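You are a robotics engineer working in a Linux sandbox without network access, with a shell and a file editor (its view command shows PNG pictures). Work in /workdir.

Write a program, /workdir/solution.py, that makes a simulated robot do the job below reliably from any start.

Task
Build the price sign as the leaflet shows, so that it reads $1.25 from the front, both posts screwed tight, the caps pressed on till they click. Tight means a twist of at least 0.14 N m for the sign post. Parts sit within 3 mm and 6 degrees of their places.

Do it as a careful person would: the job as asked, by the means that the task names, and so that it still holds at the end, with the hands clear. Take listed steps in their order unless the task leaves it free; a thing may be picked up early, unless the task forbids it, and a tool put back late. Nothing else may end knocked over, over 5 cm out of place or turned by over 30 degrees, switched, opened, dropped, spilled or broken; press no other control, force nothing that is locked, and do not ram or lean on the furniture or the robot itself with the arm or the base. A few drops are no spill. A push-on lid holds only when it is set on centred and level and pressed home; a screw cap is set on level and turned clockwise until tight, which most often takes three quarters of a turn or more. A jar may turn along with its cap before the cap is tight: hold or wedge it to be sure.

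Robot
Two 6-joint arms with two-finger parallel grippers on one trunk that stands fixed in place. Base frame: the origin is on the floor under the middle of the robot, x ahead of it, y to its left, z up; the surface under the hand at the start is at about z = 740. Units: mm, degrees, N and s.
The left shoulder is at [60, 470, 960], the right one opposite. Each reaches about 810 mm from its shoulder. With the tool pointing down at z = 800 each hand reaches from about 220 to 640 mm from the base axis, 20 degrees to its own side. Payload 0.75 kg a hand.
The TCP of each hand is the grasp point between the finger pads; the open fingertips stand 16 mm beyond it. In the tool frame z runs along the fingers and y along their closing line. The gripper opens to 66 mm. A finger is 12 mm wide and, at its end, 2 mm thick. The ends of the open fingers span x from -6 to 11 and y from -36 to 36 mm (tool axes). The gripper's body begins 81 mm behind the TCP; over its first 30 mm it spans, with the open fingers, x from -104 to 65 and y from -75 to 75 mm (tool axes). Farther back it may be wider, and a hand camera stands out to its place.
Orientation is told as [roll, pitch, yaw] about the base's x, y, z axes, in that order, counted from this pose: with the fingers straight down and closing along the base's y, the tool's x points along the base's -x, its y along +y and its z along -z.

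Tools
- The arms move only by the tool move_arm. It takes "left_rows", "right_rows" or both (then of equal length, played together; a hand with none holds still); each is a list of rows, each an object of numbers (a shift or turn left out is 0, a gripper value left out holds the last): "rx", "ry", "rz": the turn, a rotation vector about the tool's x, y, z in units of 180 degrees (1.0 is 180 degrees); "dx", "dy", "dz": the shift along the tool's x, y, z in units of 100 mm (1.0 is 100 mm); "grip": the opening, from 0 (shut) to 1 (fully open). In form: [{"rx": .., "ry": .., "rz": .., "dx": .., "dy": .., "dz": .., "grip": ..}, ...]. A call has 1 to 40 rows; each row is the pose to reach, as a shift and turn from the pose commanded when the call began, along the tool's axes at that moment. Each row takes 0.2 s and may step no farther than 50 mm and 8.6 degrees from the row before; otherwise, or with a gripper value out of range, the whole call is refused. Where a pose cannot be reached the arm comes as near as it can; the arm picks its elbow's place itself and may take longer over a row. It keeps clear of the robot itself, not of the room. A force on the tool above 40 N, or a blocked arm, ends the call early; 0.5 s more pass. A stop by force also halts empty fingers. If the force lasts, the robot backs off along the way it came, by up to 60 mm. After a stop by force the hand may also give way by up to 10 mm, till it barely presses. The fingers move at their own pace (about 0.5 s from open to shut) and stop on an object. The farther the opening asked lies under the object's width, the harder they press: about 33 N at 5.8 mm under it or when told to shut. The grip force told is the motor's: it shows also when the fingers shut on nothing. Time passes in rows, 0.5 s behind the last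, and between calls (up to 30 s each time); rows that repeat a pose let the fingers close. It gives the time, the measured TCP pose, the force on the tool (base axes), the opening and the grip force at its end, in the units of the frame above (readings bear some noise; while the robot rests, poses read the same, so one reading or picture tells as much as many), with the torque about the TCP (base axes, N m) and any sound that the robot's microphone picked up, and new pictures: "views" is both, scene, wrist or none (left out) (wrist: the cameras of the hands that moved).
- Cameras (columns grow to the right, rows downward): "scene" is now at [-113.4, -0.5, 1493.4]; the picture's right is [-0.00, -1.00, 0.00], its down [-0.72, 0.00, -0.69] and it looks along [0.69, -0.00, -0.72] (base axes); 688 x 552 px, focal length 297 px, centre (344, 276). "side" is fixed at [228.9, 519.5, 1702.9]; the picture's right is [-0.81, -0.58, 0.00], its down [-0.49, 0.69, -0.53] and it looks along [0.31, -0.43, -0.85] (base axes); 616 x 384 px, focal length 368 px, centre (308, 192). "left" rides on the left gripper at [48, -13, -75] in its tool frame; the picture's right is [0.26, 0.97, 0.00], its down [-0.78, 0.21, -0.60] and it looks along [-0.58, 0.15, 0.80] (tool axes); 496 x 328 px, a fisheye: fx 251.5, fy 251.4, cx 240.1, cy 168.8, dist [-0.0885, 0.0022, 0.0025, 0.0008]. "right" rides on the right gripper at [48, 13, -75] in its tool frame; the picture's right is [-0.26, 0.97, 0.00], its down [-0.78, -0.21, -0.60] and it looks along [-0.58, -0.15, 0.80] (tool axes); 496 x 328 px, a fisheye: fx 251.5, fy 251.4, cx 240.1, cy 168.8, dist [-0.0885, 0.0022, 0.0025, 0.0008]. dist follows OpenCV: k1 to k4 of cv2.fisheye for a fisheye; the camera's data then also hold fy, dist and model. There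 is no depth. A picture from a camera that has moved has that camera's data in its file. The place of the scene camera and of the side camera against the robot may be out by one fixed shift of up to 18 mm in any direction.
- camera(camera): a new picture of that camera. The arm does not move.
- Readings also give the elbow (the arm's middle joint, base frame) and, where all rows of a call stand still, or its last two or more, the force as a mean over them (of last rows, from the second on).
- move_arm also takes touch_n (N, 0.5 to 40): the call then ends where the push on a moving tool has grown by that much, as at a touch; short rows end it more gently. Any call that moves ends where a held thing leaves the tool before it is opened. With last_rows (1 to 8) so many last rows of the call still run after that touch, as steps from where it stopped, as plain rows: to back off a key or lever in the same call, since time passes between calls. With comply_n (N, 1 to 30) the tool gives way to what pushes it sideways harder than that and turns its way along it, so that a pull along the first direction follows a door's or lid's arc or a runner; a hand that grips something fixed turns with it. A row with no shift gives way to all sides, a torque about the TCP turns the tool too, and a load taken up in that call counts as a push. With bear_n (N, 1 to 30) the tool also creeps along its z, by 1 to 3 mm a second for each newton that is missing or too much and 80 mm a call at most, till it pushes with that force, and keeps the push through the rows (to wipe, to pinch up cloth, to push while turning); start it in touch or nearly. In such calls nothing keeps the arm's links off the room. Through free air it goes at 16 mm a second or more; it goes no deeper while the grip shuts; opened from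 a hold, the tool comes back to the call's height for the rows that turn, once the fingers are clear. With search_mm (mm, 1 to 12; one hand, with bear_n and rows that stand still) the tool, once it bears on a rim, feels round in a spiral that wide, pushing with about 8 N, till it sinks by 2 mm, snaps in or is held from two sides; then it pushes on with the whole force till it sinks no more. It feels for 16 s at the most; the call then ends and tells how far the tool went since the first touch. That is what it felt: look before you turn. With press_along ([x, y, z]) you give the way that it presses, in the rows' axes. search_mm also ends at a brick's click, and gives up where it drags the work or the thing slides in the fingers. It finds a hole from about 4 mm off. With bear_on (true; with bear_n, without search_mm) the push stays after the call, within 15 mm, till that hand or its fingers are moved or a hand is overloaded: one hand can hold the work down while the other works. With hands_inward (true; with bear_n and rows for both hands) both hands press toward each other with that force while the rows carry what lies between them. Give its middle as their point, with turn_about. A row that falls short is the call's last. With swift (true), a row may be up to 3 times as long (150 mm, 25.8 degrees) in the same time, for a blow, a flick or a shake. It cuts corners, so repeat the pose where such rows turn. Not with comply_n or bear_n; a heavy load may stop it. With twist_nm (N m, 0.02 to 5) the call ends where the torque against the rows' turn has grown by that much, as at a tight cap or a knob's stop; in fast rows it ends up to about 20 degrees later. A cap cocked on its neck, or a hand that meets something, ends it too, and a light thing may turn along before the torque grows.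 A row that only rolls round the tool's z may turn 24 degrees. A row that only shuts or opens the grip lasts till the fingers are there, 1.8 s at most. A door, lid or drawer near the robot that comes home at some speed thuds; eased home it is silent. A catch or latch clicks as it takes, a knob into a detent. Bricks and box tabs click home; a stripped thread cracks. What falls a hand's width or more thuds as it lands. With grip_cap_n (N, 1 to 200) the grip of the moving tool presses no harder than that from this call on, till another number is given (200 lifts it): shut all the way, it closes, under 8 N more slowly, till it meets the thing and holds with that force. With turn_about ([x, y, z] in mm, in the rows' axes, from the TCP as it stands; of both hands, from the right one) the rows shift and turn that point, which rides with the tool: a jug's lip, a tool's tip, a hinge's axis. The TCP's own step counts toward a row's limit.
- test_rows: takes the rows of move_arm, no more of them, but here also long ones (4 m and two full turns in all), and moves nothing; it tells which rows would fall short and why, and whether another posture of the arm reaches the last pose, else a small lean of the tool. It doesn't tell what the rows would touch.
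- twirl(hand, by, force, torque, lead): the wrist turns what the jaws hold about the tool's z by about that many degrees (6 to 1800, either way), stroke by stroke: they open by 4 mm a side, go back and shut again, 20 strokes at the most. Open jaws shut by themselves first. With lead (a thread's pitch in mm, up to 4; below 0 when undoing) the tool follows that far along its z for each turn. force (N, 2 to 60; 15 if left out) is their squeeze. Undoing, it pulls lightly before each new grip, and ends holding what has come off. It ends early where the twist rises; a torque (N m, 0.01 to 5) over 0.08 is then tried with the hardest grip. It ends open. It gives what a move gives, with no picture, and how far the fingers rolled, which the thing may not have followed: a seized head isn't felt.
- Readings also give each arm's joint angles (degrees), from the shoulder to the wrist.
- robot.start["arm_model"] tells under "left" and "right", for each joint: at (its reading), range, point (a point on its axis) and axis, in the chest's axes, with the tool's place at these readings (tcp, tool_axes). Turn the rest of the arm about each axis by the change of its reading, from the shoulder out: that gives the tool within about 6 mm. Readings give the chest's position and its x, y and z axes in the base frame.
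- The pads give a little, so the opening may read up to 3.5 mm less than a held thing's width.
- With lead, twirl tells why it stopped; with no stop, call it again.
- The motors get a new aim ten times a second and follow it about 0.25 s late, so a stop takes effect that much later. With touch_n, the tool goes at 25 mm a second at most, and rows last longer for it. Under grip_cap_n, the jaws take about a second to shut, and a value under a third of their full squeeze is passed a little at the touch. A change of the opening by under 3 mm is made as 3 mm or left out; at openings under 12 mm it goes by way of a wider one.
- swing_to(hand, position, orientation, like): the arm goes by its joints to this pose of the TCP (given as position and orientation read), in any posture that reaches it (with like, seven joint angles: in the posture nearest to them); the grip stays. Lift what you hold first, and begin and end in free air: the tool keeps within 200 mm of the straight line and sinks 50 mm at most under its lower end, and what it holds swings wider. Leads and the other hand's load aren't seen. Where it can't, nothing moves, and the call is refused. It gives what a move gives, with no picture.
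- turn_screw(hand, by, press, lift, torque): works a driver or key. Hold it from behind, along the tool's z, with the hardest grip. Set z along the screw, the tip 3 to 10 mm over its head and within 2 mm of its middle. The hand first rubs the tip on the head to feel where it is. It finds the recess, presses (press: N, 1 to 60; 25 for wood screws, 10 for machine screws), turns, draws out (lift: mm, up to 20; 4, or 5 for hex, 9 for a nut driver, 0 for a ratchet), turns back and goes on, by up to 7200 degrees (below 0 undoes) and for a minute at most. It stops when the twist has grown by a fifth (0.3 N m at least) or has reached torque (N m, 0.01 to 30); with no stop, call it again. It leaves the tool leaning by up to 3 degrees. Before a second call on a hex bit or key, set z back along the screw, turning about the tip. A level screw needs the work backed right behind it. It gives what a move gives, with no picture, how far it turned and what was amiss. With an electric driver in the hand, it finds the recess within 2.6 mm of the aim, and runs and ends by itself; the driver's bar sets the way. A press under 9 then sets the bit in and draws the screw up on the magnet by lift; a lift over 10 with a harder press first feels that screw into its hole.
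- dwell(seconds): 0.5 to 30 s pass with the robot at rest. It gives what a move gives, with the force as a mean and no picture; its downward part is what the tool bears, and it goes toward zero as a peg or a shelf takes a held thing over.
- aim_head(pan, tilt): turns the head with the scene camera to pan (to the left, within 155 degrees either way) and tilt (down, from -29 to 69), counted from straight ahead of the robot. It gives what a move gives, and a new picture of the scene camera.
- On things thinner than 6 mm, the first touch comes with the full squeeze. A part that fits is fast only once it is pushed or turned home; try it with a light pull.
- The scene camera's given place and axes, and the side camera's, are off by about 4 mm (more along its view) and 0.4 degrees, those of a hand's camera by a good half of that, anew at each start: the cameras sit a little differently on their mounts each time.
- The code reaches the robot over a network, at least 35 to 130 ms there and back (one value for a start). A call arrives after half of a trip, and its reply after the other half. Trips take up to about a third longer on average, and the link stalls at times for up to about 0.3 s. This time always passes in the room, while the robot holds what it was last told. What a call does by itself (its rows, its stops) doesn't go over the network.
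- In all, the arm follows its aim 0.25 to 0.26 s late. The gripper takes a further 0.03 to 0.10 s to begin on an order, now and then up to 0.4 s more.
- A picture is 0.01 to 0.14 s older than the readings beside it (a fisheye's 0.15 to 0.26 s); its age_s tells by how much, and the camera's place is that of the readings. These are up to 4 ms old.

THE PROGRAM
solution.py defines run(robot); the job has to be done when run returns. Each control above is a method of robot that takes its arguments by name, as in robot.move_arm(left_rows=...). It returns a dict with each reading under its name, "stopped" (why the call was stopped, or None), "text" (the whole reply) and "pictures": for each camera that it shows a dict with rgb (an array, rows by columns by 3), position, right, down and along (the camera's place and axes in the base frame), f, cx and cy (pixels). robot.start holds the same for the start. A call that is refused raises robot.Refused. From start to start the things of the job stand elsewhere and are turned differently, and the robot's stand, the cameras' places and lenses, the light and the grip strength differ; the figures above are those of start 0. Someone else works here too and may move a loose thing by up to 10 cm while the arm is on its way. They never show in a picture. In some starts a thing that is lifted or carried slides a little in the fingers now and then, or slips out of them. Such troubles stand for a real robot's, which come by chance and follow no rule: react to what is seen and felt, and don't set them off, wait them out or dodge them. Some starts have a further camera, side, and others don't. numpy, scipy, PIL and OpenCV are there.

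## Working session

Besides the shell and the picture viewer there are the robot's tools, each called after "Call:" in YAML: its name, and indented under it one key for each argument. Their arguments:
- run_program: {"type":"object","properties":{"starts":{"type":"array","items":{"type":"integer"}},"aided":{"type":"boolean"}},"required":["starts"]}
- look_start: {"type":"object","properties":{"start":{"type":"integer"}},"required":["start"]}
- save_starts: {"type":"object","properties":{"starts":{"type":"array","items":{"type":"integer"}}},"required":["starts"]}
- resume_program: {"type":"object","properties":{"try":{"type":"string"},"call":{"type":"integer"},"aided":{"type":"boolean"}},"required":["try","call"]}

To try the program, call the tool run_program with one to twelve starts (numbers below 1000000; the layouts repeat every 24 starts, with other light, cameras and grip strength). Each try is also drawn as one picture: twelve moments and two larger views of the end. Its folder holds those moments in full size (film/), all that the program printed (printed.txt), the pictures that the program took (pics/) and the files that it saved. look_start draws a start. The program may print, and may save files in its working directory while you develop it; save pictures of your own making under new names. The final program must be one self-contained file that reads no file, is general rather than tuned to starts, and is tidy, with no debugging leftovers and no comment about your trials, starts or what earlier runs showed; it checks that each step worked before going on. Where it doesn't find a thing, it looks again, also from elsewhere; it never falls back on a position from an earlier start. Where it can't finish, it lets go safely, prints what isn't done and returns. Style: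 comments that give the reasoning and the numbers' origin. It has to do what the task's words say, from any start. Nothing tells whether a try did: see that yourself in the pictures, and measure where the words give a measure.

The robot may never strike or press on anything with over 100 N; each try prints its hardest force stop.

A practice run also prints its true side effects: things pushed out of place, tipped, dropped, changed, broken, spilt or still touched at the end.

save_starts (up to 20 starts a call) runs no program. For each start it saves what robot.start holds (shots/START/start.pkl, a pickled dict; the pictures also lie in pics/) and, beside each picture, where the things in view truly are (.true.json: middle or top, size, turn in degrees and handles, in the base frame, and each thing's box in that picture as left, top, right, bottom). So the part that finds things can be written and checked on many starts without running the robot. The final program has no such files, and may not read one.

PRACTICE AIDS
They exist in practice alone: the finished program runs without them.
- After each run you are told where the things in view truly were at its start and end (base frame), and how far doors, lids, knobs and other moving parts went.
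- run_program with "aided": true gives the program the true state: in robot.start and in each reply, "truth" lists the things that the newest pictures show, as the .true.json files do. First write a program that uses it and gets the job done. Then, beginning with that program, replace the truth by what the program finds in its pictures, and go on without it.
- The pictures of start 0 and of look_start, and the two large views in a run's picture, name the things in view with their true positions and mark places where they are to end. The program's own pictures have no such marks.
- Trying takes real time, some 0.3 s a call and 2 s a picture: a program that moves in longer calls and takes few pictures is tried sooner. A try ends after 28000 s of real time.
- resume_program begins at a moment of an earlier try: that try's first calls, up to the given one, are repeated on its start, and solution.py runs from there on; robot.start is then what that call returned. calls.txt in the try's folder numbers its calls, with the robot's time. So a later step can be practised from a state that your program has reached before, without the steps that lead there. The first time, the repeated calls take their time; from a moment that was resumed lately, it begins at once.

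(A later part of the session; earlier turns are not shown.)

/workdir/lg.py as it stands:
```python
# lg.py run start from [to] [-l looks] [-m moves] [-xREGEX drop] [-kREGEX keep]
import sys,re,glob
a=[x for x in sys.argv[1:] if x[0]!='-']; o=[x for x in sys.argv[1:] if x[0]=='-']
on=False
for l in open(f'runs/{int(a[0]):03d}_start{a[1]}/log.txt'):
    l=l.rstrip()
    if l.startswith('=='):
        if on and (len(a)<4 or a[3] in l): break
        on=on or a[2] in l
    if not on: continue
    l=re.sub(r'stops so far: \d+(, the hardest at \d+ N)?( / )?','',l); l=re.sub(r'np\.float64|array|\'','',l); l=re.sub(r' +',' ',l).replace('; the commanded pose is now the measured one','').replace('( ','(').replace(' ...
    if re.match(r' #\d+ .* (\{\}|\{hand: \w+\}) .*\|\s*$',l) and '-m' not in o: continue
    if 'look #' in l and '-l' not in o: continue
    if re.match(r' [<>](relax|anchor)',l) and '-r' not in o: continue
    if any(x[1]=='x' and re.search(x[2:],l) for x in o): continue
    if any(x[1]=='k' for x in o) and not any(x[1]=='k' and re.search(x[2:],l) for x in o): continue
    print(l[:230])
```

```bash
cd /workdir && cat src/m_build.py src/e_parts.py
```

```text
# ---------------------------------------------------------------------------
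# The leaflet's steps. Each can be called again after a mishap and goes on from what has been done.
# ---------------------------------------------------------------------------

POST_SEAT, POST_LOOSE = 16.2, 5.1  # the foot's height when screwed down, and how much higher it stands before
TILE_SLOT_DEPTH, CARD_SLOT_DEPTH = 14.0, 11.0
ROLL_FROM, ROLL_TO = 160.0, -164.0  # the left wrist's range for a clockwise stroke
THREAD = 1440.0  # degrees from the first turn to the seat
TIGHT = 0.23  # N m; with the joints' friction a loose post reads up to 0.21, a tight one 0.27 and more
CAGE = 8.0  # an opening that leaves a card 2 mm on either side
PARKING = {True: (380, 400), False: (300, -20)}  # where round and other things are set down within reach


class Building(Fitting):
    def __init__(self, robot):
        super().__init__(robot)
        self.base, self.tiles = None, {}
        self.chosen, self.turned, self.snapped = {}, collections.Counter(), {}

    def pick(self, kind, x):
        """Which of two equal parts goes to the stud at x: the nearer one."""
        free = [body for body in self.all(kind) if body not in self.chosen.values()]
        if (kind, x) not in self.chosen:
            self.chosen[kind, x] = min(free, key=lambda body: (body.lost, length(gap(self.base.pose, body.pose)[:2])))
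        return self.chosen[kind, x]

    def fetch_for(self, part, seat, errand):
        arm, grip, place = self.fetch(part, errand, footprint(self.base), PARKING[part.kind in ROUND])
        seat.spin_like(place)
        return arm, grip

    def roll(self, arm, to, **options):
        """Rolls the wrist alone to a joint angle."""
        by = ROLL_SIGN[arm.hand] * (to - arm.q[5])
        count = int(abs(by) / 22) + 1
        return self.play(arm, [arm.command @ pose(R=rot_z(by * (i + 1) / count)) for i in range(count)], **options)

    def wind_back(self, arm, seat, hold):
        """Spins a post's seat, so that a tool at hold on the post has a whole stroke ahead of it."""
        q = arm.aim(seat.pose(POST_LOOSE) @ hold)
        if q is None:
            raise Stuck("the stud is out of reach")
        seat.place = seat.place @ pose(R=rot_z(-ROLL_SIGN[arm.hand] * (ROLL_FROM - q[5])))

    def post_seat(self, x):
        return Seat(self.base, (x, STUD_Y, POST_SEAT), STUD_TOP - POST_SEAT)

    def mount_post(self, x):
        post, seat, arm, grip = self.pick("post", x), self.post_seat(x), self.left, GRIPS["post"][0]
        if post.parent is self.base:
            self.wind_back(arm, seat, grip.place)
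            post.place = pose(post.place[:3, 3], seat.place[:3, :3])
            self.close_in(arm, post, grip)
        else:
            errand = Errand(spun("post", seat.pose(POST_LOOSE)), 35, ("left",), lambda grip: grip.pitch == 0)
            arm, grip = self.fetch_for(post, seat, errand)
            self.wind_back(arm, seat, inverse(post.place))
            self.bring(arm, seat)
            self.enter(arm, seat, seat.entry, 5)
            self.slide(arm, self.tool_for(arm, seat.pose(POST_LOOSE - 1)), 25, free=False)
            self.turned[post] = 0
        self.screw_down(arm, post, seat, grip)

    def screw_down(self, arm, post, seat, grip):
        """Strokes of the wrist, until the twist rises where the thread should end, and at once again in a new grip."""
        stops = 0
        for _ in range(16):
            if arm.held is None:
                self.clasp(arm, grip, "post")
                arm.held, arm.hold = post, grip
                self.belief.attach(post, arm)
            # A post that is off the wrist's axis would be levered; it is taken anew instead.
            if length(post.place[:2, 2]) < np.radians(2.0) and length(carry(post.place, UP * 50)[:2]) < 2.5:
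                start, stopped = arm.q[5], self.roll(arm, ROLL_TO, twist_nm=0.1)
                stroke = (start - arm.q[5]) * (1 if self.holds(arm) else 0.5)  # it may have rolled out of the pads
                self.turned[post] += stroke
                stops = (stops if stroke < 90 else 0) + 1 if self.holds(arm) and "torque" in (stopped or "") else 0
            self.relax(arm)
            height = np.clip(seat.miss(post)[2], 0, POST_LOOSE)
            self.let_go(arm, grip.opening)
            self.belief.put(post, self.base, seat.place @ pose(UP * height), sigmas((0.25, 0.25, 1.0), (0.3, 0.3, 0)))
            self.belief.loosen(self.base, on_table(self.base, 0.4, 0.2))
            if stops >= (2 if self.turned[post] > THREAD - 300 else 4) or self.turned[post] > 2 * THREAD:
                break
            self.roll(arm, ROLL_FROM)
            self.confirm(post, arm, self.other(arm))
            self.steer(arm, post.pose @ grip.place, 1.0, 1.0)
        self.back_off(arm, 80)  # if it is not down, the tightening will tell

    def tighten(self, x):
        """The pads slip on the post's middle at about the twist that is asked; on its foot they bear twice that."""
        post, tried = self.pick("post", x), []
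        for _ in range(3):
            arm, grip = self.foot_grip(post, tried)
            tried.append(grip.yaw)
            self.close_in(arm, post, grip)
            hold = inverse(post.pose) @ arm.pose

            def sweep(*angles):
                return [arm.aim(post.pose @ pose(R=rot_z(-angle)) @ hold) for angle in angles]

            self.clasp(arm, grip, "post's foot")
            self.follow(arm, sweep(*range(4, 29, 4)), 50, free=False)
            tight = self.reply[arm.hand + "_torque"][2] > TIGHT and arm.opening > grip.width - 5
            self.relax(arm)
            self.grip(arm, grip.opening)
            self.belief.loosen(self.base, on_table(self.base, 3.0, 1.5))
            self.back_off(arm, 65)
            self.confirm(post, arm)
            if tight and post.place[2, 3] < POST_SEAT + 2:
                self.belief.pin(post, self.post_seat(x).place, sigmas(0.2, (0.1, 0.1, 0)))
                return
        self.mount_post(x)
        raise Stuck("the post does not get tight")

    def foot_grip(self, post, tried):
        """The joints' friction, which shows in the twist, differs with the posture; so each try takes a new one."""
        options = []
        for arm, yaw, pitch in itertools.product(self.arms.values(), range(0, 360, 15), (45, 52, 59)):
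            grip = Grip((0, 0, 24), yaw, pitch, 3, 26, 22, 0)
            tools = [post.pose @ pose(R=rot_z(-angle)) @ grip.place for angle in (0, 15, 30)]
            ease = self.ease(arm, tools, self.obstacles(arm, [post], other_arm=False), grip.opening, post)
            if ease is not None and self.ease_of_taking(arm, post, post.pose, grip) is not None:
                used = sum(abs(wrap(yaw - old)) < 25 for old in tried)
                options.append((ease - abs(arm.aim(tools[1], 1)[3]) / 40 - 2 * used, arm, grip))
        if not options:
            raise Stuck("no hand reaches the post's foot")
        return max(options, key=lambda option: option[0])[1:]

    def rail_task(self, kind):
        rest = POST_FOOT if kind == "tile rail" else POST_SHOULDER
        seat = Seat(self.base, (0, STUD_Y, POST_SEAT + rest), POST_TOP - rest, (-STUD_X, STUD_X))
        return seat, Errand(spun(kind, seat.pose()), seat.entry + 22, suits=lambda grip: abs(grip.point[0]) <= 20)

    def gather_rail(self, kind):
        """Brings a far rail within reach while there is still room to move it."""
        rail, errand = self.all(kind)[0], self.rail_task(kind)[1]
        for _ in range(2):
            if isinstance(rail.parent, Arm) or self.plan(rail, errand) is None:
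                self.relocate(rail, footprint(self.base), PARKING[False], errand)

    def placed(self, part, seat):
        """Whether a part that an earlier try has left in its seat is home; if not, it is taken out again."""
        if part.parent is not seat.parent:
            return False
        seat.spin_like(part.pose)
        self.peer(seat.pose()[:3, 3], [])
        home = self.is_home(part, seat)
        if home:
            self.fix_in(part, seat)
        return home

    def hang_rail(self, kind):
        rail, (seat, errand) = self.all(kind)[0], self.rail_task(kind)
        if self.placed(rail, seat):
            return
        arm, grip = self.fetch_for(rail, seat, errand)
        # The holding hand's camera sees the end that lies ahead of it; the other hand watches the end behind.
        self.bring(arm, seat, (STUD_X * np.sign(grip.place[0, 0]), 0, 0))
        self.enter(arm, seat, seat.entry, 5)
        if kind == "tile rail":
            shoulder = POST_SHOULDER - POST_FOOT
            self.slide(arm, self.tool_for(arm, seat.pose(shoulder + HOVER)), 40, free=False)
            self.enter(arm, seat, shoulder, 5)
        self.slide(arm, self.tool_for(arm, seat.pose(-1.5)), 40, free=False)
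        self.leave(arm, seat, grip.opening, 45)
        self.settle(rail, seat)

    def slot_in(self, kind, x, depth, ends=(0.0,)):
        """A seat in a rail that faces the front, whichever way round the rail hangs."""
        rail = self.all(kind)[0]
        seat = Seat(rail, (x, 0, RAIL_HEIGHT[kind] - depth), depth, ends)
        seat.place = pose(R=rot_z(180 * round(yaw_of(rail.place) / 180))) @ seat.place
        return seat

    def slot_tile(self, sign, x):
        tile, seat = self.tiles[sign], self.slot_in("tile rail", x, TILE_SLOT_DEPTH)
        if self.placed(tile, seat):
            return
        # The slot is only 1 mm longer than the tile, so a corner goes in first, a little short of the slot's end.
        # The lean also keeps a finger off the tile on the left; in the last slot, more would put the other on the post.
        lean = pose((-0.3, -0.3, 0), rot_y(2 if x == SLOT_X[-1] else 4))
        arm, grip = self.fetch_for(tile, seat, Errand([seat.pose(seat.entry - 3) @ lean], 26, ("right",), play=0))
        self.bring(arm, seat, lean=lean)
        self.enter(arm, seat, seat.entry, 7, lean)
        self.leave(arm, seat, grip.width + 4, 35)
        self.settle(tile, seat)

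    def press_cap(self, x):
        cap, rest = self.pick("cap", x), POST_SHOULDER + RAIL_HEIGHT["grooved rail"]
        seat = Seat(self.pick("post", x), (0, 0, rest), POST_TOP - rest)
        if cap.parent is not seat.parent:
            arm, grip = self.fetch_for(cap, seat, Errand(spun("cap", seat.pose(1)), 32))
            self.bring(arm, seat)
            self.enter(arm, seat, seat.entry, 4)
            clicks = self.clicks
            self.slide(arm, self.tool_for(arm, seat.pose(1.5)), 25, free=False)
            self.press(arm, 36)
            self.snapped[cap] = self.clicks > clicks
            self.leave(arm, seat, grip.opening, 40)
        # The cap may have slid up between the pads; on its top the fingers can press as hard as the arm may.
        for _ in range(2):
            self.snapped[cap] = self.snapped[cap] or self.press_on(cap, 0, 51)
        # One that is down after these pushes has clicked unheard.
        seat.spin_like(cap.pose)
        if not self.is_home(cap, seat) and not self.snapped[cap]:
            raise Stuck("the cap does not click on")

    def header_seat(self):
        return self.slot_in("grooved rail", 0, CARD_SLOT_DEPTH, (-50, 50))

    def slot_header(self):
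        card, seat = self.all("header card")[0], self.header_seat()
        if self.placed(card, seat):
            return
        arm, grip = self.fetch_for(card, seat, Errand([seat.pose(3)], 25))
        self.bring(arm, seat, (50 * np.sign(grip.place[0, 0]), 0, 0))
        self.enter(arm, seat, seat.entry, 6)
        self.slide(arm, self.tool_for(arm, seat.pose(0)), 25, free=False)
        self.relax(arm)
        hold = inverse(card.place)
        self.let_go(arm, CAGE)
        self.steady(arm, card, seat, hold)
        self.settle(card, seat)

    def steady(self, arm, card, seat, hold):
        """The header can lean by 6 degrees in its slots, but within 3 it rights itself. The fingers keep it
        within that till it is at rest."""
        self.rest_in(card, seat)
        self.steer(arm, seat.pose() @ hold, 1.0, 1.0)
        self.grip(arm, CAGE)
        self.call("dwell", seconds=1.0)
        self.grip(arm, 24)
        self.back_off(arm, 40)

    def right_header(self):
        """Leaning by 4 degrees, its middle would be 3 mm out of place. Each look measures the lean afresh."""
        card, seat, tried = self.all("header card")[0], self.header_seat(), []
        for tries in range(4):
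            self.fix_in(card, seat)
            self.belief.loosen(card, spread_about(pose(UP * CARD_SLOT_DEPTH / 2), sigmas(0.1, (3.0, 0.1, 0.1))))
            if self.peer(carry(card.pose, (0, 0, 40)), tried).get(card, 0.0) < SEEN:
                self.confirm(card, *self.arms.values())
            if abs(seat.miss(card)[3]) < 2.8:
                return self.fix_in(card, seat)
            takings = self.takings(card, card.pose, Errand([], 0), 3)
            if not takings or tries == 3:
                raise Stuck("the header card leans")
            _, arm, grip = takings[0]
            self.close_in(arm, card, grip)
            self.steady(arm, card, seat, grip.place)

    def slot_foot_card(self):
        """Upright over this slot the gripper's bar would meet the header. So the card goes in leaning forward,
        as far as the slot's mouth lets it; then the front finger tips it up, and it drops."""
        card, lean, depth = self.all("foot card")[0], pose(R=rot_x(18.5)), 3.5
        seat = Seat(self.base, (0, FOOT_SLOT_Y, BASE_TOP - CARD_SLOT_DEPTH), CARD_SLOT_DEPTH)
        if self.placed(card, seat):
            return
        arm, _ = self.fetch_for(card, seat, Errand([seat.pose(seat.entry - depth) @ lean], 25))
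        self.bring(arm, seat, lean=lean)
        self.enter(arm, seat, seat.entry, depth, lean)
        # Opened to 13 mm and leaning by 26 degrees, the front tip pushes 1 mm past upright and the rear finger is clear.
        tips = carry(inverse(card.place), (PAD_MIDDLE, 0, FINGERTIP))[2]
        tipped = self.tool_for(arm, seat.pose(seat.entry - 2.5) @ pose((0, 4.8, tips), rot_x(26)) @ pose(-tips * UP))
        arm.held = None
        self.rest_in(card, seat)
        self.slide(arm, tipped, 20, 13, free=False)
        self.back_off(arm, 40)
        self.grip(arm, FULL_OPENING)
        self.settle(card, seat)


# ---------------------------------------------------------------------------
# The kit, measured from close pictures. A part's origin is the middle of its underside;
# x runs to the right of someone who reads the sign, y to its back, z up.
# ---------------------------------------------------------------------------

BASE_TOP = 15.0
STUD_X, STUD_Y, STUD_TOP = 112.0, 7.5, 30.0
FOOT_SLOT_Y = -32.5
POST_FOOT, POST_SHOULDER, POST_TOP = 40.0, 114.0, 146.0
RAIL_HEIGHT = {"tile rail": 20.0, "grooved rail": 22.0}
TILE_HEIGHT, TILE_THICK = 72.0, 6.0
SLOT_X = (-74.0, -33.0, 0.0, 33.0, 74.0)
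PRICE = "$1.25"
ROUND = ("post", "cap")
# What stands in the two holders: the tiles in their rack, of which one slot is narrow, and the cards in their stand.
CONTENTS = {"rack": [("point tile" if x == 78 else "tile", (x, 0, 4)) for x in (-78, -26, 26, 78)]
            + [("tile", (x, 65, 36)) for x in (-52, 0, 52)],
            "stand": [("header card", (0, 22, 4.5)), ("foot card", (0, -22, 4.5))]}


def base_shape():
    """Only the edges of its top: the glossy sides mirror the table and merge with their shadow."""
    corners = np.array([(1, 1, 1), (-1, 1, 1), (-1, -1, 1), (1, -1, 1)]) * (131.7, 47.2, BASE_TOP - 0.4)  # less the rounding
    shape = Shape().solid(np.vstack([corners, corners * (1, 1, 0)]))
    for a, b in zip(corners, np.roll(corners, -1, 0)):
        out = 0.01 * unit(np.cross(b - a, UP))
        shape.line(a, b, out + UP, out - UP, BLUE)
    shape.slot(0, FOOT_SLOT_Y, BASE_TOP, 42.5, 6.3, BLUE)
    for x in (-STUD_X, STUD_X):
        shape.drum(x, STUD_Y, 3.6, BASE_TOP, STUD_TOP - 1, CHROME)
    return shape


def rail_shape(height, bore, slots):
    shape = Shape().box((-98, -10.95, 0), (98, 10.95, height - 0.3), DARK)
    for side in (-1, 1):
        shape.drum(side * STUD_X, 0, 12, 0, height, DARK).rim(side * STUD_X, 0, height, bore, 1, DARK, True)
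        shape.block((side * 90, side * 108), (-8, 8), (0, height + 0.3))
    for x, long, wide in slots:
        shape.slot(x, 0, height, long, wide, DARK)
    return shape


def tile_shape(wide):
    return Shape().box((-wide / 2, -TILE_THICK / 2, 0), (wide / 2, TILE_THICK / 2, TILE_HEIGHT), YELLOW)


def cap_shape():
    dome = [(2.6 + 7.3 * np.cos(a), 14.7 + 7.3 * np.sin(a)) for a in np.radians(np.arange(0, 90, 1.5))]
    shape = Shape()
    shape.lathe(0, 0, [(9.9, z) for z in range(1, 15)] + dome, RED)
    shape.rim(0, 0, 0, 9.85, -1, RED, step=1.0)
    return shape.pillar(0, 0, 9.9, 0, 14.7).pillar(0, 0, 7, 14.7, 20.4).pillar(0, 0, 2.6, 20.4, 22)


def card_shape(top, tabs, tab_wide, tab_high, stuff):
    """top is the outline from the lower right corner round to the lower left one."""
    outline = list(top)
    shape = Shape().solid([(x, y, z) for x, z in top for y in (-2, 2)])
    for x in tabs:
        left, right = x - tab_wide / 2, x + tab_wide / 2
        outline += [(left, tab_high), (left, 0), (right, 0), (right, tab_high)]
        shape.block((left, right), (-2, 2), (0, tab_high))
    return shape.plate(outline, 4, stuff)


def mirrored(half):
    return list(half) + [(-x, z) for x, z in half[::-1] if x]


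SHAPES = {
    "base": base_shape(),
    "post": Shape().drum(0, 0, 13, 0, POST_FOOT, CHROME).drum(0, 0, 6.5, POST_FOOT, POST_SHOULDER, CHROME)
    .drum(0, 0, 3.95, POST_SHOULDER, POST_TOP, CHROME),
    "tile rail": rail_shape(RAIL_HEIGHT["tile rail"], 7.2, [(x, 37 if x else 21, 8.2) for x in SLOT_X]),
    "grooved rail": rail_shape(RAIL_HEIGHT["grooved rail"], 4.65, [(x, 31, 6.0) for x in (-49, 49)]),
    "tile": tile_shape(36),
    "point tile": tile_shape(20),
    "cap": cap_shape(),
    "header card": card_shape(mirrored([(95, 11)] + [(x, 81 - 14 * (x / 95) ** 2) for x in (95, 76, 57, 38, 19, 0)]),
                              (-50, 50), 31.5, 11, RED),
    "foot card": card_shape(mirrored([(42.2, 11), (45, 13.8), (45, 42.2), (42.2, 45)]), (0,), 41, 11, WHITE),
    "rack": Shape().box((-110, -17.7, 0), (110, 17.7, 17.2), SLATE).box((-110, 47.3, 0), (110, 82.7, 49), SLATE),
    "stand": Shape().box((-85.4, -37, 0), (85.4, 37, 14.7), SLATE),
}
```

```bash
cd /workdir && cat t90.py && cat t80.py && cat jb.py && python lg.py 022 90 70 82 | cut -c1-220
```

```text
from jb import *
np.set_printoptions(precision=1,suppress=True,linewidth=200)
J=job_at(22,90,68); a=J.left
post=min(J.all('post'),key=lambda p:p.place[1,3]); print(post.pose[:3,3])
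for name,kw,r,k in stream('/workdir/runs/022_start90'):
    if name=='note' or k<24: continue
    if k>82: break
    if name!='move_arm': continue
    q=np.delete(r['left_joint angles'],2)
    s=a.solids(q,r['left_grip_width'])
    print(k,r['clock'],len(kw.get('left_rows',[])),q,a.pose_at(q)[:3,3],[round(clearance([x],[(post.shape,post.pose)],99)) for x in s],r['left_contact_force'],r['left_grip_width'])
exec(open('mock.py').read().split("if __name__")[0])
patch(); s=int(sys.argv[1]); R=world(s,Job,int(sys.argv[2]))
p0=Siting.pull
def pull(self,b,st,sp):
    a=state_of(b.pose); o=p0(self,b,st,sp); print(a.round(),'plan',len(sp),sp[:,0].astype(int),'->',st[-1].round(),'got',state_of(b.pose).round(),o,LOG[-1:]); return o
Siting.pull=pull
try: R.place_base(R.base)
except Stuck as e: print(e)
# helper: load the Job as it was before the study of picture n
from dev import *; exec(source()); import io
def job_at(run,start,n):
    for name,kw,r,k in stream(f'/workdir/runs/{run:03d}_start{start}'):
        if name=='note' and kw=='before' and r[0]>=n:
            class U(pickle.Unpickler):
                def persistent_load(self,k): return globals()[k[1]] if k[0]=='g' else SHAPES[k[1]] if k[0]=='s' else None if k[0]=='r' else []
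            return U(io.BytesIO(zlib.decompress(r[2]))).load()
```

```bash
cd /workdir && cat src/i_finding.py
```

```text
# ---------------------------------------------------------------------------
# Finding things: colours say where a thing may be, its edges whether it is there.
# ---------------------------------------------------------------------------

# The table between the robot's deck, the leaflets, the neighbouring kit and the wall.
TABLE_GRID = np.array(list(itertools.product(np.arange(205, 745, 4.0), np.arange(-480, 700, 4.0), [TABLE])))


def likeness(view, camera):
    """For each stuff a picture that tells from 0 to 1 how much a pixel looks like it.
    Colours count against the table's, which takes out the light's strength and cast."""
    pixels = view.project(carry(inverse(camera.pose), TABLE_GRID[::23]))
    u, v = np.round(pixels[view.sees(pixels)]).astype(int).T
    smooth = cv2.GaussianBlur(view.rgb, (0, 0), 0.8) + 8
    table = smooth[v, u][smooth[v, u, 0] > 1.1 * smooth[v, u, 2]]  # wood is the only large thing redder than blue
    r, g, b = np.log(smooth / (np.median(table, 0) if len(table) else 128)).transpose(2, 0, 1)
    blue, red, yellow = ramp(b - r, 0.65, 0.95), ramp(r - g, 0.25, 0.55), ramp(g - b, 0.3, 0.6)
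    grey = np.maximum(ramp(b - r, 0.1, 0.25) * ramp(-r, 0.1, 0.3), ramp(-g, 0.55, 0.85))
    return {BLUE: blue, RED: red, YELLOW: yellow, WHITE: ramp(b, 0.2, 0.4) * (1 - blue), DARK: grey * (1 - blue) * (1 - red)}


def covered(view, camera, small, large):
    """The pixels on which these solids are seen, with a margin."""
    mask, back = np.zeros((view.height, view.width), np.uint8), inverse(camera.pose)
    for shape, place in small:
        points = carry(back @ place, shape.skin)
        points = points[unit(points)[:, 2] > 0.3]
        if len(points):
            cv2.fillConvexPoly(mask, cv2.convexHull(np.round(view.project(points)).astype(np.int32)), 1)
    rows, columns = np.mgrid[0:view.height:4, 0:view.width:4]
    far = view.rays(np.c_[columns.ravel(), rows.ravel()] + 1.5) * 2000
    for shape, place in large:
        there = inverse(back @ place)
        hidden = shape.hides(there[:3, 3], carry(there, far), 0).reshape(rows.shape)
        mask |= np.kron(hidden, np.ones((4, 4), np.uint8))[:view.height, :view.width]
    return (cv2.dilate(mask, np.ones((5, 5), np.uint8)) > 0) | ~view.usable


UNSEEN = 0.3  # what a hidden point counts, between the 0 of a wrong look and the 1 of the right one


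def peaks(scores, places, most):
    """The best few (score, place) that lie apart."""
    found = []
    while len(found) < most and scores.max(initial=0) > 0.42:
        found.append((scores.max(), places[scores.argmax()]))
        scores = np.where(length(places - found[-1][1]) < 25, 0, scores)
    return found


def colour_sightings(view, camera, like, hidden, points, rests, grid, most):
    """The few (score, pose) at which a thing's points fall best on its colour. rests are the ways in which
    it may lie at the origin, grid the places to try."""
    back = inverse(camera.pose)
    image = cv2.GaussianBlur(np.where(hidden, UNSEEN, like).astype(np.float32), (0, 0), 0.8)
    wide = cv2.dilate(image, np.ones((7, 7), np.uint8))

    def values(image, P):
        P = carry(back, P)
        return np.where(P[..., 2] > 20, view.sample(image, view.project(P)), UNSEEN).mean(1)

    found, kept = [], []
    for rest in rests:
        turned = carry(rest, points)
        places = grid[np.concatenate([values(wide, part[:, None] + turned[:6]) > 0.5 for part in np.array_split(grid, 4)])]
        if len(places):
            places = places[::len(places) // 8000 + 1]
            scores = values(image, places[:, None] + turned)
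            found += [(score, shifted(rest, at)) for score, at in peaks(scores, places, most)]
    for score, place in sorted(found, key=lambda item: -item[0]):
        if len(kept) < most and all(length(carry(place, points) - carry(other, points)).mean() > 12 for _, other in kept):
            kept.append((score, place))
    return kept


def post_sightings(view, camera, hidden, grid, most):
    """Chrome has no colour of its own: the few (score, pose) at which a post's sides fall best on edges."""
    level = np.log(cv2.GaussianBlur(view.rgb, (0, 0), 0.7) + 12)
    du, dv = (cv2.Sobel(level, cv2.CV_32F, *order, scale=1 / 8) for order in ((1, 0), (0, 1)))
    # For each of twelve directions, where an edge runs that way rather than across it.
    edges = np.array([cv2.dilate(ramp(length(c * du + s * dv) - 1.5 * length(c * dv - s * du), 0.005, 0.04), np.ones((2, 2)))
                      for c, s in zip(np.cos(np.arange(12) * np.pi / 12), np.sin(np.arange(12) * np.pi / 12))])
    edges[:, hidden] = UNSEEN
    back = inverse(camera.pose)
    grid = grid[view.sees(view.project(carry(back, grid + 20 * UP))) & (carry(back, grid)[:, 2] > 20)]
    side, scores = unit(np.cross(UP, grid - camera.pose[:3, 3])), np.zeros(len(grid))
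    rows = SHAPES["post"].rounds[::4, 2:4]
    for radius, z in rows:
        ends = [view.project(carry(back, grid + s * radius * side + z * UP)) for s in (-1, 1)]
        direction = np.round(np.arctan2(*(ends[1] - ends[0]).T[::-1]) * 12 / np.pi).astype(int) % 12
        for u, v in (np.ceil(end).astype(int).T for end in ends):
            scores += edges[direction, v.clip(0, view.height - 1), u.clip(0, view.width - 1)] / (2 * len(rows))
    return [(score, pose(at)) for score, at in peaks(scores, grid, most)]


def scattered(points):
    return np.random.default_rng(0).permutation(points)[:90]


def turns(angles):
    return [pose(R=rot_z(angle)) for angle in angles]


# For each kind: its stuff, points that show this stuff, and how it may stand on the table.
# The rack and the stand, which face the robot, are known by the plain rims of the tiles and of the red card in them.
LOOKS = {
    "rack": (YELLOW, scattered([np.add(at, (0.84 * x, -3, z)) for kind, at in CONTENTS["rack"]
                                for x in (SHAPES[kind].low[0], SHAPES[kind].high[0]) for z in range(18, 72, 9)]),
             turns(range(-130, -49, 4))),
    "stand": (RED, scattered([(x, 20, z) for x in range(-88, 89, 11)
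                              for z in (21 if abs(x) > 70 else 74 - 14 * (x / 95) ** 2, 81 - 14 * (x / 95) ** 2)]),
              turns(range(-130, -49, 8))),
    "base": (BLUE, scattered(SHAPES["base"].skin * 0.96), turns(range(0, 180, 4))),
    "tile rail": (DARK, scattered(SHAPES["tile rail"].skin * (1, 0.8, 0.9)), turns(range(0, 180, 3))),
    "grooved rail": (DARK, scattered(SHAPES["grooved rail"].skin * (1, 0.8, 0.9)), turns(range(0, 180, 3))),
    "cap": (RED, scattered(SHAPES["cap"].skin * 0.8), turns([0])),
    "post": (CHROME, None, None),
}
# The stuffs for which each kind could be taken.
MISTAKEN = {"base": (DARK,), "rack": (DARK,), "stand": (DARK,), "tile rail": (DARK, CHROME),
            "grooved rail": (DARK, CHROME), "tile": (YELLOW, DARK, CHROME), "point tile": (YELLOW, DARK, CHROME),
            "cap": (RED,), "header card": (RED, WHITE, DARK), "foot card": (WHITE, DARK), "post": ()}
# Slots that tell the base's front from its back, and the tile rail from the grooved one: points in the
# slots, and the steps from there to points that are plain on either.
MARKS = {"base": ([(x, FOOT_SLOT_Y, BASE_TOP - 1) for x in range(-14, 15, 4)], [(0, -2 * FOOT_SLOT_Y, 0)]),
         "tile rail": ([(x, 0, 19) for x in (-86, -80, -74, -4, 4, 74, 80, 86)], [(0, -7.5, 1), (0, 7.5, 1)])}


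def in_sight(view, camera, points, hiders):
    """The pixels of points in the room, and which of them the picture shows."""
    P = carry(inverse(camera.pose), points)
    pixels = view.project(P)
    seen = (P[:, 2] > 5) & view.sees(pixels)
    for shape, place in hiders:
        back = inverse(place)
        seen[seen] = ~shape.hides(carry(back, camera.pose[:3, 3]), carry(back, points[seen]), 0.5)
    return pixels, seen


def slot_contrast(view, camera, kind, place, hiders):
    """How much darker, as a logarithm, a base's or rail's marks are than plain; None if they are hidden."""
    points, steps = MARKS["base" if kind == "base" else "tile rail"]
    points = np.add(points, (0, 0, 2 * (kind == "grooved rail")))
    levels, seen = [], True
    for step in [(0, 0, 0)] + steps:
        pixels, shown = in_sight(view, camera, carry(place, points + step), hiders)
        levels.append(np.log(view.sample(view.rgb, pixels[None])[0].mean(1) + 8))
        seen = seen & shown
    return float(np.mean((np.mean(levels[1:], 0) - levels[0])[seen])) if np.sum(seen) >= 4 else None


# The middle lines of the price's characters, in mm on a tile's face.
STROKES = {"$": [(7, 11), (4, 16), (-3, 16), (-7, 11), (-5, 5), (5, -5), (7, -11), (3, -16), (-4, -16), (-7, -11)],
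           "1": [(-4, 12), (3, 17), (3, -18)],
           "2": [(-7, 10), (-4, 17), (3, 17), (7, 11), (5, 3), (-6, -13), (-7, -17), (8, -17)],
           "5": [(7, 17), (-6, 17), (-6, 1), (0, 5), (6, 1), (7, -10), (3, -17), (-3, -17), (-7, -10)]}


def read_tile(view, camera, tile, hiders):
    """How well a tile's face matches each character; nothing if the face is hidden."""
    x, z = np.meshgrid(np.arange(-16, 17.0), np.arange(69, 13, -1.0))
    points = carry(tile.pose, np.c_[x.ravel(), np.full(x.size, -TILE_THICK / 2), z.ravel()])
    pixels, seen = in_sight(view, camera, points, hiders)
    if seen.mean() < 0.95:
        return {}
    level = np.log(view.sample(view.rgb, pixels.reshape(*x.shape, 2))[..., 0] + 8)
    ink, scores = (np.percentile(level, 85, axis=1, keepdims=True) - level).astype(np.float32), {}
    for sign, stroke in STROKES.items():
        glyph = cv2.polylines(np.zeros((48, 26), np.float32), [np.array(stroke) * (1, -1) + (13, 24)], False, 1, 3)
        scores[sign] = cv2.matchTemplate(ink, cv2.GaussianBlur(glyph, (0, 0), 1.3), cv2.TM_CCOEFF_NORMED).max()
    return scores


STATION_HEIGHT = 995.0  # the fingers then pass 90 mm above the tallest loose thing
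SWEEP = [np.array([x, y, TABLE]) for x in (540.0, 360.0) for y in (300.0, 100.0, -100.0, -300.0, 500.0)]


class Finding(Room):
    def __init__(self, robot):
        super().__init__(robot)
        self.head, self.views = None, []

    def expect(self, kind):
        """A thing of the kit that is yet to be found."""
        body = self.add(kind, pose(), np.zeros(6))
        body.lost = True
        for part, at in CONTENTS.get(kind, ()):
            self.add(part, pose(at), sigmas((2, 1, 0.6) if kind == "stand" else (0.5, 0.4, 0.3), (1.5, 0.4, 0.5)), body)
        return body

    def overview(self):
        view = View(self.robot.camera(camera="scene")["pictures"]["scene"])
        if self.head is None:
            self.head = self.belief.add(Body("camera", view.given), sigmas(9.0, 0.4))
        return view, self.head

    def lay(self, body, place, shift, angle):
        """The body lies on the table at place, give or take so many mm and degrees."""
        self.belief.put(body, None, place, np.zeros(6))
        self.belief.loosen(body, on_table(body, shift, angle))

    def sightings(self, body, view, camera):
        stuff, points, rests = LOOKS[body.kind]
        known = [other for other in self.bodies if not other.missing]
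        small = [(other.shape, other.pose) for other in known if stuff in MISTAKEN[other.kind]]
        small += [solid for arm in self.arms.values() if arm is not camera.parent for solid in arm.solids()]
        large = FIXTURES + [(NEIGHBOUR_KIT, rack.pose) for rack in known if rack.kind == "rack"]
        hidden = covered(view, camera, small, large)
        if stuff == CHROME:
            grid = TABLE_GRID
            for other in known:
                at, shape = carry(inverse(other.pose), grid), other.shape
                grid = grid[np.any((at < shape.low - 9) | (at > shape.high + 9), 1)]
            return post_sightings(view, camera, hidden, grid, 8)
        view.likeness = view.likeness or likeness(view, camera)
        return colour_sightings(view, camera, view.likeness[stuff], hidden, points, rests, TABLE_GRID, 5)

    def search(self, body, view, camera):
        """Looks for a lost body all over one picture."""
        hiders, shape = self.hiders(camera, body, True), self.whole(body)
        old, finds = (body.parent, body.place), []
        facing = body.pose[:3, 0] if self.riders(body) else None
        for score, place in self.sightings(body, view, camera):
            self.lay(body, place, *((15.0, 6.0) if body.kind == "stand" else (5.0, 3.0)))
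            match = self.belief.match(view, camera, body, hiders, shape=shape)
            # A far cap is too small for its edges to tell; chrome, which has only edges, must show them well.
            share = match.share if match else score * (body.kind == "cap")
            if share > (0.76 if body.kind == "post" else 0.5) and share + score > 1.1:
                place = place @ nudge(match.moved) if match else place
                if body.kind == "base" and facing is not None:  # what is built on it may hide its slot
                    place = place @ pose(R=rot_z(180 * (place[:3, 0] @ facing < 0)))
                else:
                    place = self.made_out(body, place, view, camera, hiders)
                finds += [] if place is None else [(share + score, place)]
        if not finds:
            self.belief.put(body, *old, sigmas(3.0, 3.0))
            body.lost = True
            return False
        place = max(finds, key=lambda find: find[0])[1]
        body.place, body.checked = place, False
        self.lay(body, standing(*place[:2, 3], yaw_of(place)), 10.0 + length(place[:3, 3] - camera.pose[:3, 3]) / 200, 2.5)
        match = self.belief.match(view, camera, body, hiders, shape=shape)
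        if match and match.share > 0.5:
            self.belief.accept(match, camera, body)
        return True

    def made_out(self, body, place, view, camera, hiders):
        """The pose of a find, a base's turned to have its slot in front; None if the find stands in another thing
        or is the other rail."""
        others = [(other.shape, other.pose) for other in self.bodies if not other.missing and not other.rides_on(body)]
        if clearance([(body.shape, place)], others, 1) < -4:
            return None
        if body.kind != "base" and not body.kind.endswith("rail"):
            return place
        contrast = slot_contrast(view, camera, body.kind, place, hiders)
        if contrast is None:
            return None
        if body.kind == "base":
            return place @ pose(R=rot_z(180 * (contrast < 0))) if abs(contrast) > 0.15 else None
        # The tile rail's slots are darker by 0.7 and more; the grooved rail is plain there to within 0.1.
        return place if (contrast > 0.35) == (body.kind == "tile rail") else None

    def review(self, views):
        """Fits all that the pictures (view, camera) show, and notes which loose things are no longer where they were.
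        Gives for each body in view the best share of its outline that was found."""
        shares, plain = {}, set()
        for view, camera in views:
            for body, match in self.study(view, camera).items():
                shares[body] = max(match.share, shares.get(body, 0.0))
                plain |= {body} if len(match.outline.pixels) > (18 if body.kind == "cap" else 45) else set()
        for body in plain:
            body.checked |= shares[body] > (0.68 if body.kind == "post" else 0.55)
            vouched = any(shares[other] > 0.6 for other in plain if other.rides_on(body))
            if body.parent is None and shares[body] < (0.25 if body.checked else 0.42) and not vouched:
                body.lost = True
        return shares

    def look(self, *arms):
        self.call("dwell", seconds=0.5)  # the pictures are a quarter of a second old
        self.views = [(self.picture(arm), arm.camera) for arm in arms]
        return self.review(self.views)

    def search_all(self, views):
        for kind in LOOKS:
            for body in self.all(kind):
                # The red card would pass for a cap.
                if body.lost and not (kind == "cap" and self.all("stand")[0].lost):
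                    any(self.search(body, *view) for view in views)

    def peer(self, point, tried, yaws=range(-120, 121, 30)):
        """Looks down on a point between a hand's fingers, from a place that is not among those tried for it."""
        options = []
        for arm, yaw, ahead in itertools.product(self.arms.values(), yaws, (140, 70, 200)):
            at = point[:2] - ahead * rot_z(yaw)[:2, 0]
            for height in (STATION_HEIGHT, STATION_HEIGHT + 60):
                q = arm.aim(pose((*at, height), tool_axes(yaw)), 1)
                new = min([length(at - old) for aim, old in tried if length(aim - point) < 60] + [160])
                if reserve(q) > 5 and new > 60:
                    cost = (np.abs(q - arm.q).max() / 90 + abs(ahead - 140) / 100 + (height - STATION_HEIGHT) / 50
                            + 3 * bool(arm.held) - new / 60)
                    options.append((cost, at, arm, q))
        for _, at, arm, q in sorted(options, key=lambda option: option[0]):
            if self.room(arm, q, self.obstacles(arm, other_arm=False), 25) >= 25:
                tried.append((point, at))
                self.travel(arm, q, None if arm.held else FULL_OPENING)
                return self.look(arm)
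        self.views = []
        return {}

    def find(self, patience):
        """Looks from ever more places until all loose things are found and have been seen from close by."""
        tried, swept, misses, overviewed = [], [], collections.Counter(), False
        for _ in range(patience):
            self.search_all(self.views)
            doubtful = [body for body in self.bodies if body.parent is None and (body.lost or not body.checked)]
            if not doubtful:
                return
            # Posts first, since the arms keep clear only of those that they know.
            body = min(doubtful, key=lambda body: (body.lost, body.kind != "post"))
            if not body.lost:
                share = self.peer(body.pose[:3, 3], tried).get(body, 0.0)
                misses[body] += 1
                if not body.checked and misses[body] % 3 == 0:
                    body.checked, body.lost = share > 0.5, share <= 0.5
            elif not overviewed:
                for arm in self.arms.values():
                    self.withdraw(arm)
                self.views, overviewed = [self.overview()], True
            else:
                # Where it was seen last, then ever farther from there.
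                last = body.pose[:3, 3] * (1, 1, 0) + TABLE * UP
                points = SWEEP + [last] * int(last[0] > 0)
                swept.append(min(points, key=lambda point: length(point - last) * (last[0] > 0)
                                 + 250 * sum(length(point - old) < 1 for old in swept)))
                self.peer(swept[-1], tried)

    def read_tiles(self, rack):
        """The tile for each character of the price."""
        tiles, tried, read = self.all("tile"), [], {}
        for x in (0, -50, 50, 0, -50, 50):
            facing = int(yaw_of(rack.pose)) + 90
            shares = self.peer(carry(rack.pose, (x, 30, 0)), tried, (facing, facing - 20, facing + 20))
            for (view, camera), tile in itertools.product(self.views, tiles):
                scores = read_tile(view, camera, tile, self.hiders(camera, tile)) if shares.get(tile, 0) > 0.6 else {}
                sign = max(scores, key=scores.get, default=None)
                # The right character matches by about 0.9, the most similar wrong one by 0.75.
                if sign and scores[sign] > read.get(sign, (0.82, None))[0]:
                    read[sign] = scores[sign], tile
            if len({tile for _, tile in read.values()}) == len(STROKES):
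                return {".": self.all("point tile")[0], **{sign: tile for sign, (_, tile) in read.items()}}
        raise Stuck("the tiles cannot be read")
```

```bash
cd /workdir && export OMP_NUM_THREADS=1 && cat lg.py | head -30; python t90.py | cut -c1-200; grep -H '^!!' runs/022_*/log.txt | cut -c1-200
```

```text
# lg.py run start from [to] [-l looks] [-m moves] [-xREGEX drop] [-kREGEX keep]
import sys,re,glob
a=[x for x in sys.argv[1:] if x[0]!='-']; o=[x for x in sys.argv[1:] if x[0]=='-']
on=False
for l in open(f'runs/{int(a[0]):03d}_start{a[1]}/log.txt'):
    l=l.rstrip()
    if l.startswith('=='):
        if on and (len(a)<4 or a[3] in l): break
        on=on or a[2] in l
    if not on: continue
    l=re.sub(r'stops so far: \d+(, the hardest at \d+ N)?( / )?','',l); l=re.sub(r'np\.float64|array|\'','',l); l=re.sub(r' +',' ',l).replace('; the commanded pose is now the measured one','').replace('( ','(').replace('[ ','[').replace(' ,',',')
    if re.match(r' #\d+ .* (\{\}|\{hand: \w+\}) .*\|\s*$',l) and '-m' not in o: continue
    if 'look #' in l and '-l' not in o: continue
    if re.match(r' [<>](relax|anchor)',l) and '-r' not in o: continue
    if any(x[1]=='x' and re.search(x[2:],l) for x in o): continue
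    if any(x[1]=='k' for x in o) and not any(x[1]=='k' and re.search(x[2:],l) for x in o): continue
    print(l[:230])
[410.3 184.1 740. ]
25 48.5 11 [ 47.6  48.5  67.1 -38.2  65.6 102.1] [522.8 146.  820.7] [99, 33, 18, 82, 81, 99] [0.4, -1.6, 3.2] 66.0
28 51.7 5 [ 45.7  50.6  67.2 -38.7  62.5 102.2] [535.4 156.7 799.8] [99, 48, 17, 81, 63, 99] [-1.0, 0.1, 2.0] 32.0
31 54.3 2 [ 45.7  50.9  67.2 -38.6  62.6 102.2] [534.4 157.6 796.7] [99, 47, 16, 80, 61, 99] [-8.7, 9.2, 2.0] 32.0
32 56.1 6 [ 44.2  53.6  65.7 -38.9  60.8 102. ] [546.  164.9 777.7] [99, 45, 17, 82, 49, 99] [-8.0, 7.4, 4.0] 32.0
33 57.2 2 [ 44.2  53.7  65.7 -39.2  60.8 102.3] [546.4 165.4 777.3] [94, 56, 17, 82, 49, 99] [-8.5, 7.3, 4.8] 7.2
34 58.8 5 [ 42.   56.1  61.5 -39.6  58.2  95.7] [574.1 166.7 774.4] [99, 66, 31, 87, 39, 99] [-15.7, 12.7, -1.0] 7.2
35 60.0 3 [ 41.3  57.5  58.7 -39.1  58.6  92.9] [583.5 166.9 773.9] [99, 68, 37, 89, 39, 99] [-20.4, 16.5, 0.2] 7.2
36 61.1 3 [ 40.6  58.6  56.4 -38.6  58.3  90. ] [592.9 166.4 773.9] [99, 70, 47, 91, 40, 99] [-19.1, 17.4, 2.0] 7.2
37 62.8 5 [ 39.   61.8  49.8 -37.3  58.   83.1] [616.3 164.7 774.3] [99, 81, 65, 93, 39, 99] [-21.0, 17.4, 3.1] 4.8
38 64.0 3 [ 38.9  62.   49.4 -37.3  57.9  82.9] [618.  164.6 774.4] [99, 82, 66, 94, 39, 99] [-13.3, 14.0, -6.2] 4.8
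39 64.7 1 [ 38.9  62.   49.4 -37.2  57.9  82.9] [617.8 164.5 774.2] [99, 82, 66, 94, 39, 99] [-8.1, 6.7, -1.4] 4.8
40 65.9 2 [ 38.9  62.   49.3 -37.5  57.9  83. ] [618.7 164.6 775.3] [99, 82, 66, 94, 39, 99] [-6.0, 4.8, -0.1] 31.6
41 68.0 8 [ 42.6  52.2  57.6 -37.3  61.1  85.3] [583.3 147.  831.6] [99, 63, 55, 94, 78, 99] [12.6, -10.5, -4.8] 31.6
42 69.2 2 [ 42.6  52.1  57.6 -37.   61.3  85.1] [582.5 147.  832.1] [99, 57, 55, 93, 79, 99] [9.3, -9.0, -4.7] 65.6
45 75.3 8 [ 33.8  48.2  61.4 -11.3  51.9  35.8] [593.4 160.8 826.5] [99, 99, 93, 83, 99, 99] [14.0, -10.2, -4.5] 65.6
48 78.5 5 [ 33.2  52.5  58.3 -11.   51.   35.3] [602.3 161.2 799.7] [99, 99, 91, 83, 77, 99] [-10.3, 6.0, 2.4] 31.6
51 81.8 6 [ 33.   56.7  54.7 -11.3  50.2  35.3] [610.8 158.8 776.6] [99, 99, 93, 83, 66, 99] [-11.2, 6.9, 2.1] 31.6
52 82.8 2 [ 32.9  57.   54.5 -11.3  51.   35.2] [609.3 161.5 773.7] [99, 99, 92, 82, 66, 99] [10.6, -6.9, 0.3] 31.6
53 83.7 2 [ 32.9  56.9  54.7 -11.   50.5  35.1] [609.5 160.1 774. ] [99, 99, 92, 82, 66, 99] [15.5, -11.5, -4.9] 31.6
54 84.9 2 [ 32.8  56.8  54.8 -10.8  50.5  34.9] [609.6 160.8 774.3] [99, 99, 92, 83, 66, 99] [7.7, -4.6, -0.5] 7.2
55 86.5 5 [31.4 62.9 42.7 -7.8 55.1 26.8] [634.3 155.8 773.6] [99, 99, 99, 99, 65, 99] [-25.8, 16.7, 1.0] 7.2
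56 87.4 2 [31.2 63.1 42.4 -7.9 54.5 26.7] [637.8 156.5 773.8] [99, 99, 99, 99, 65, 99] [-18.7, 12.3, -0.5] 7.2
57 88.2 1 [31.2 63.  42.7 -7.9 54.3 26.7] [637.4 156.6 773.3] [99, 99, 99, 99, 65, 99] [0.7, 0.2, -0.7] 7.2
58 89.3 2 [31.3 63.  42.7 -7.9 54.4 26.7] [636.6 155.8 773.2] [99, 99, 99, 99, 65, 99] [6.6, -3.4, -1.4] 31.2
59 91.5 8 [32.1 50.9 53.6 -8.1 55.9 27.6] [613.5 160.8 839.2] [99, 99, 99, 99, 99, 99] [14.2, -9.3, -4.1] 31.2
60 92.7 2 [32.1 50.9 53.7 -8.  55.9 27.6] [612.9 160.8 838.5] [99, 99, 99, 99, 99, 99] [15.3, -9.2, -3.2] 66.0
63 107.3 10 [ 45.3  54.5  63.3 -55.6  54.5  98.5] [590.9 139.5 811.1] [99, 55, 35, 92, 47, 99] [1.7, -1.7, 2.8] 66.0
66 110.4 5 [ 43.3  58.   59.7 -55.6  52.7  97.2] [609.5 146.9 793.8] [99, 71, 48, 92, 37, 99] [-6.9, 5.8, 3.3] 32.0
69 113.8 6 [ 41.5  62.1  54.7 -55.2  52.   95. ] [627.7 154.2 777.2] [99, 84, 62, 92, 23, 99] [-9.4, 8.3, 3.8] 32.0
70 114.9 2 [ 41.5  62.4  54.3 -55.1  52.2  94.8] [628.  154.2 776.1] [99, 84, 63, 92, 24, 99] [-11.6, 10.2, 4.6] 7.2
71 116.5 5 [ 43.5  59.5  60.5 -55.8  55.4 101.9] [599.6 159.8 774.9] [99, 68, 39, 90, 29, 99] [16.1, -14.8, -9.1] 7.2
72 117.5 2 [ 44.   58.6  62.5 -56.1  56.  104.2] [591.7 162.2 774.6] [99, 66, 33, 88, 31, 99] [15.5, -14.8, -8.6] 7.2
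73 119.0 5 [ 44.7  55.5  69.3 -58.   55.8 109.3] [574.  173.2 774.8] [86, 52, 24, 73, 30, 99] [14.0, -17.1, -8.5] 7.2
74 120.8 6 [ 45.   52.3  76.  -58.8  55.7 113.9] [555.6 188.7 774.9] [68, 40, 16, 56, 31, 99] [12.6, -17.8, -8.1] 7.2
75 122.6 6 [ 45.2  49.4  82.3 -59.7  56.  118.9] [537.5 206.7 775.3] [51, 33, 10, 37, 32, 99] [11.4, -17.6, -2.9] 7.2
76 123.7 3 [ 45.3  49.2  82.7 -59.4  56.5 119.2] [534.8 208.7 775.4] [50, 32, 10, 35, 32, 99] [7.5, -15.0, -0.9] 7.2
77 124.5 1 [ 45.3  49.2  82.7 -59.4  56.5 119.2] [534.8 208.7 775.4] [50, 32, 10, 35, 32, 99] [1.5, 0.0, 0.9] 7.2
78 125.6 2 [ 45.3  49.2  82.7 -59.4  56.6 119.1] [534.7 209.  775.6] [59, 32, 10, 34, 32, 99] [0.2, 1.4, -1.2] 31.2
79 127.8 8 [ 51.4  42.5  85.4 -54.9  62.9 118.1] [492.  179.2 822.1] [58, 3, -13, 41, 80, 99] [7.0, -8.3, -6.3] 31.2
80 129.0 2 [ 51.4  42.4  85.4 -54.5  63.3 117.5] [490.9 180.4 822.6] [73, -5, -12, 39, 79, 99] [1.1, -1.3, -5.4] 66.0
runs/022_start84/log.txt:!! #131 t=210.3 screwing on the right post: the post is not where it was @ mount_post fetch_for fetch take check_hold confirm
runs/022_start84/log.txt:!! #143 t=266.0 screwing on the right post: the post ran into something @ mount_post bring
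runs/022_start86/log.txt:!! #579 t=955.1 the right cap: the cap is not where it was @ press_cap fetch_for fetch take close_in confirm
runs/022_start87/log.txt:!! #415 t=658.9 the tile rail: the tile rail has slipped out @ hang_rail fetch_for fetch take check_hold
runs/022_start88/log.txt:!! #662 t=1053.7 the right cap: the cap is not where it was @ press_cap fetch_for fetch take close_in confirm
runs/022_start90/log.txt:!! #82 t=130.0 bringing the base within reach: something is no longer where it was @ <lambda> place_base
runs/022_start90/log.txt:!! #129 t=209.9 bringing the base within reach: something is no longer where it was @ <lambda> place_base
runs/022_start90/log.txt:!! #174 t=283.7 bringing the base within reach: something is no longer where it was @ <lambda> place_base
runs/022_start90/log.txt:!! #219 t=356.3 bringing the base within reach: something is no longer where it was @ <lambda> place_base
runs/022_start90/log.txt:!! #264 t=428.2 bringing the base within reach: something is no longer where it was @ <lambda> place_base
runs/022_start90/log.txt:!! #309 t=500.8 bringing the base within reach: something is no longer where it was @ <lambda> place_base
runs/022_start93/log.txt:!! #51 t=86.5 bringing the base within reach: the base is not where it was @ <lambda> place_base pull confirm
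runs/022_start93/log.txt:!! #307 t=532.9 the tile rail: the tile rail is not where it was @ hang_rail fetch_for fetch relocate take close_in confirm
runs/022_start94/log.txt:!! #305 t=527.5 the tile rail: the tile rail is not where it was @ hang_rail fetch_for fetch relocate take close_in confirm
```

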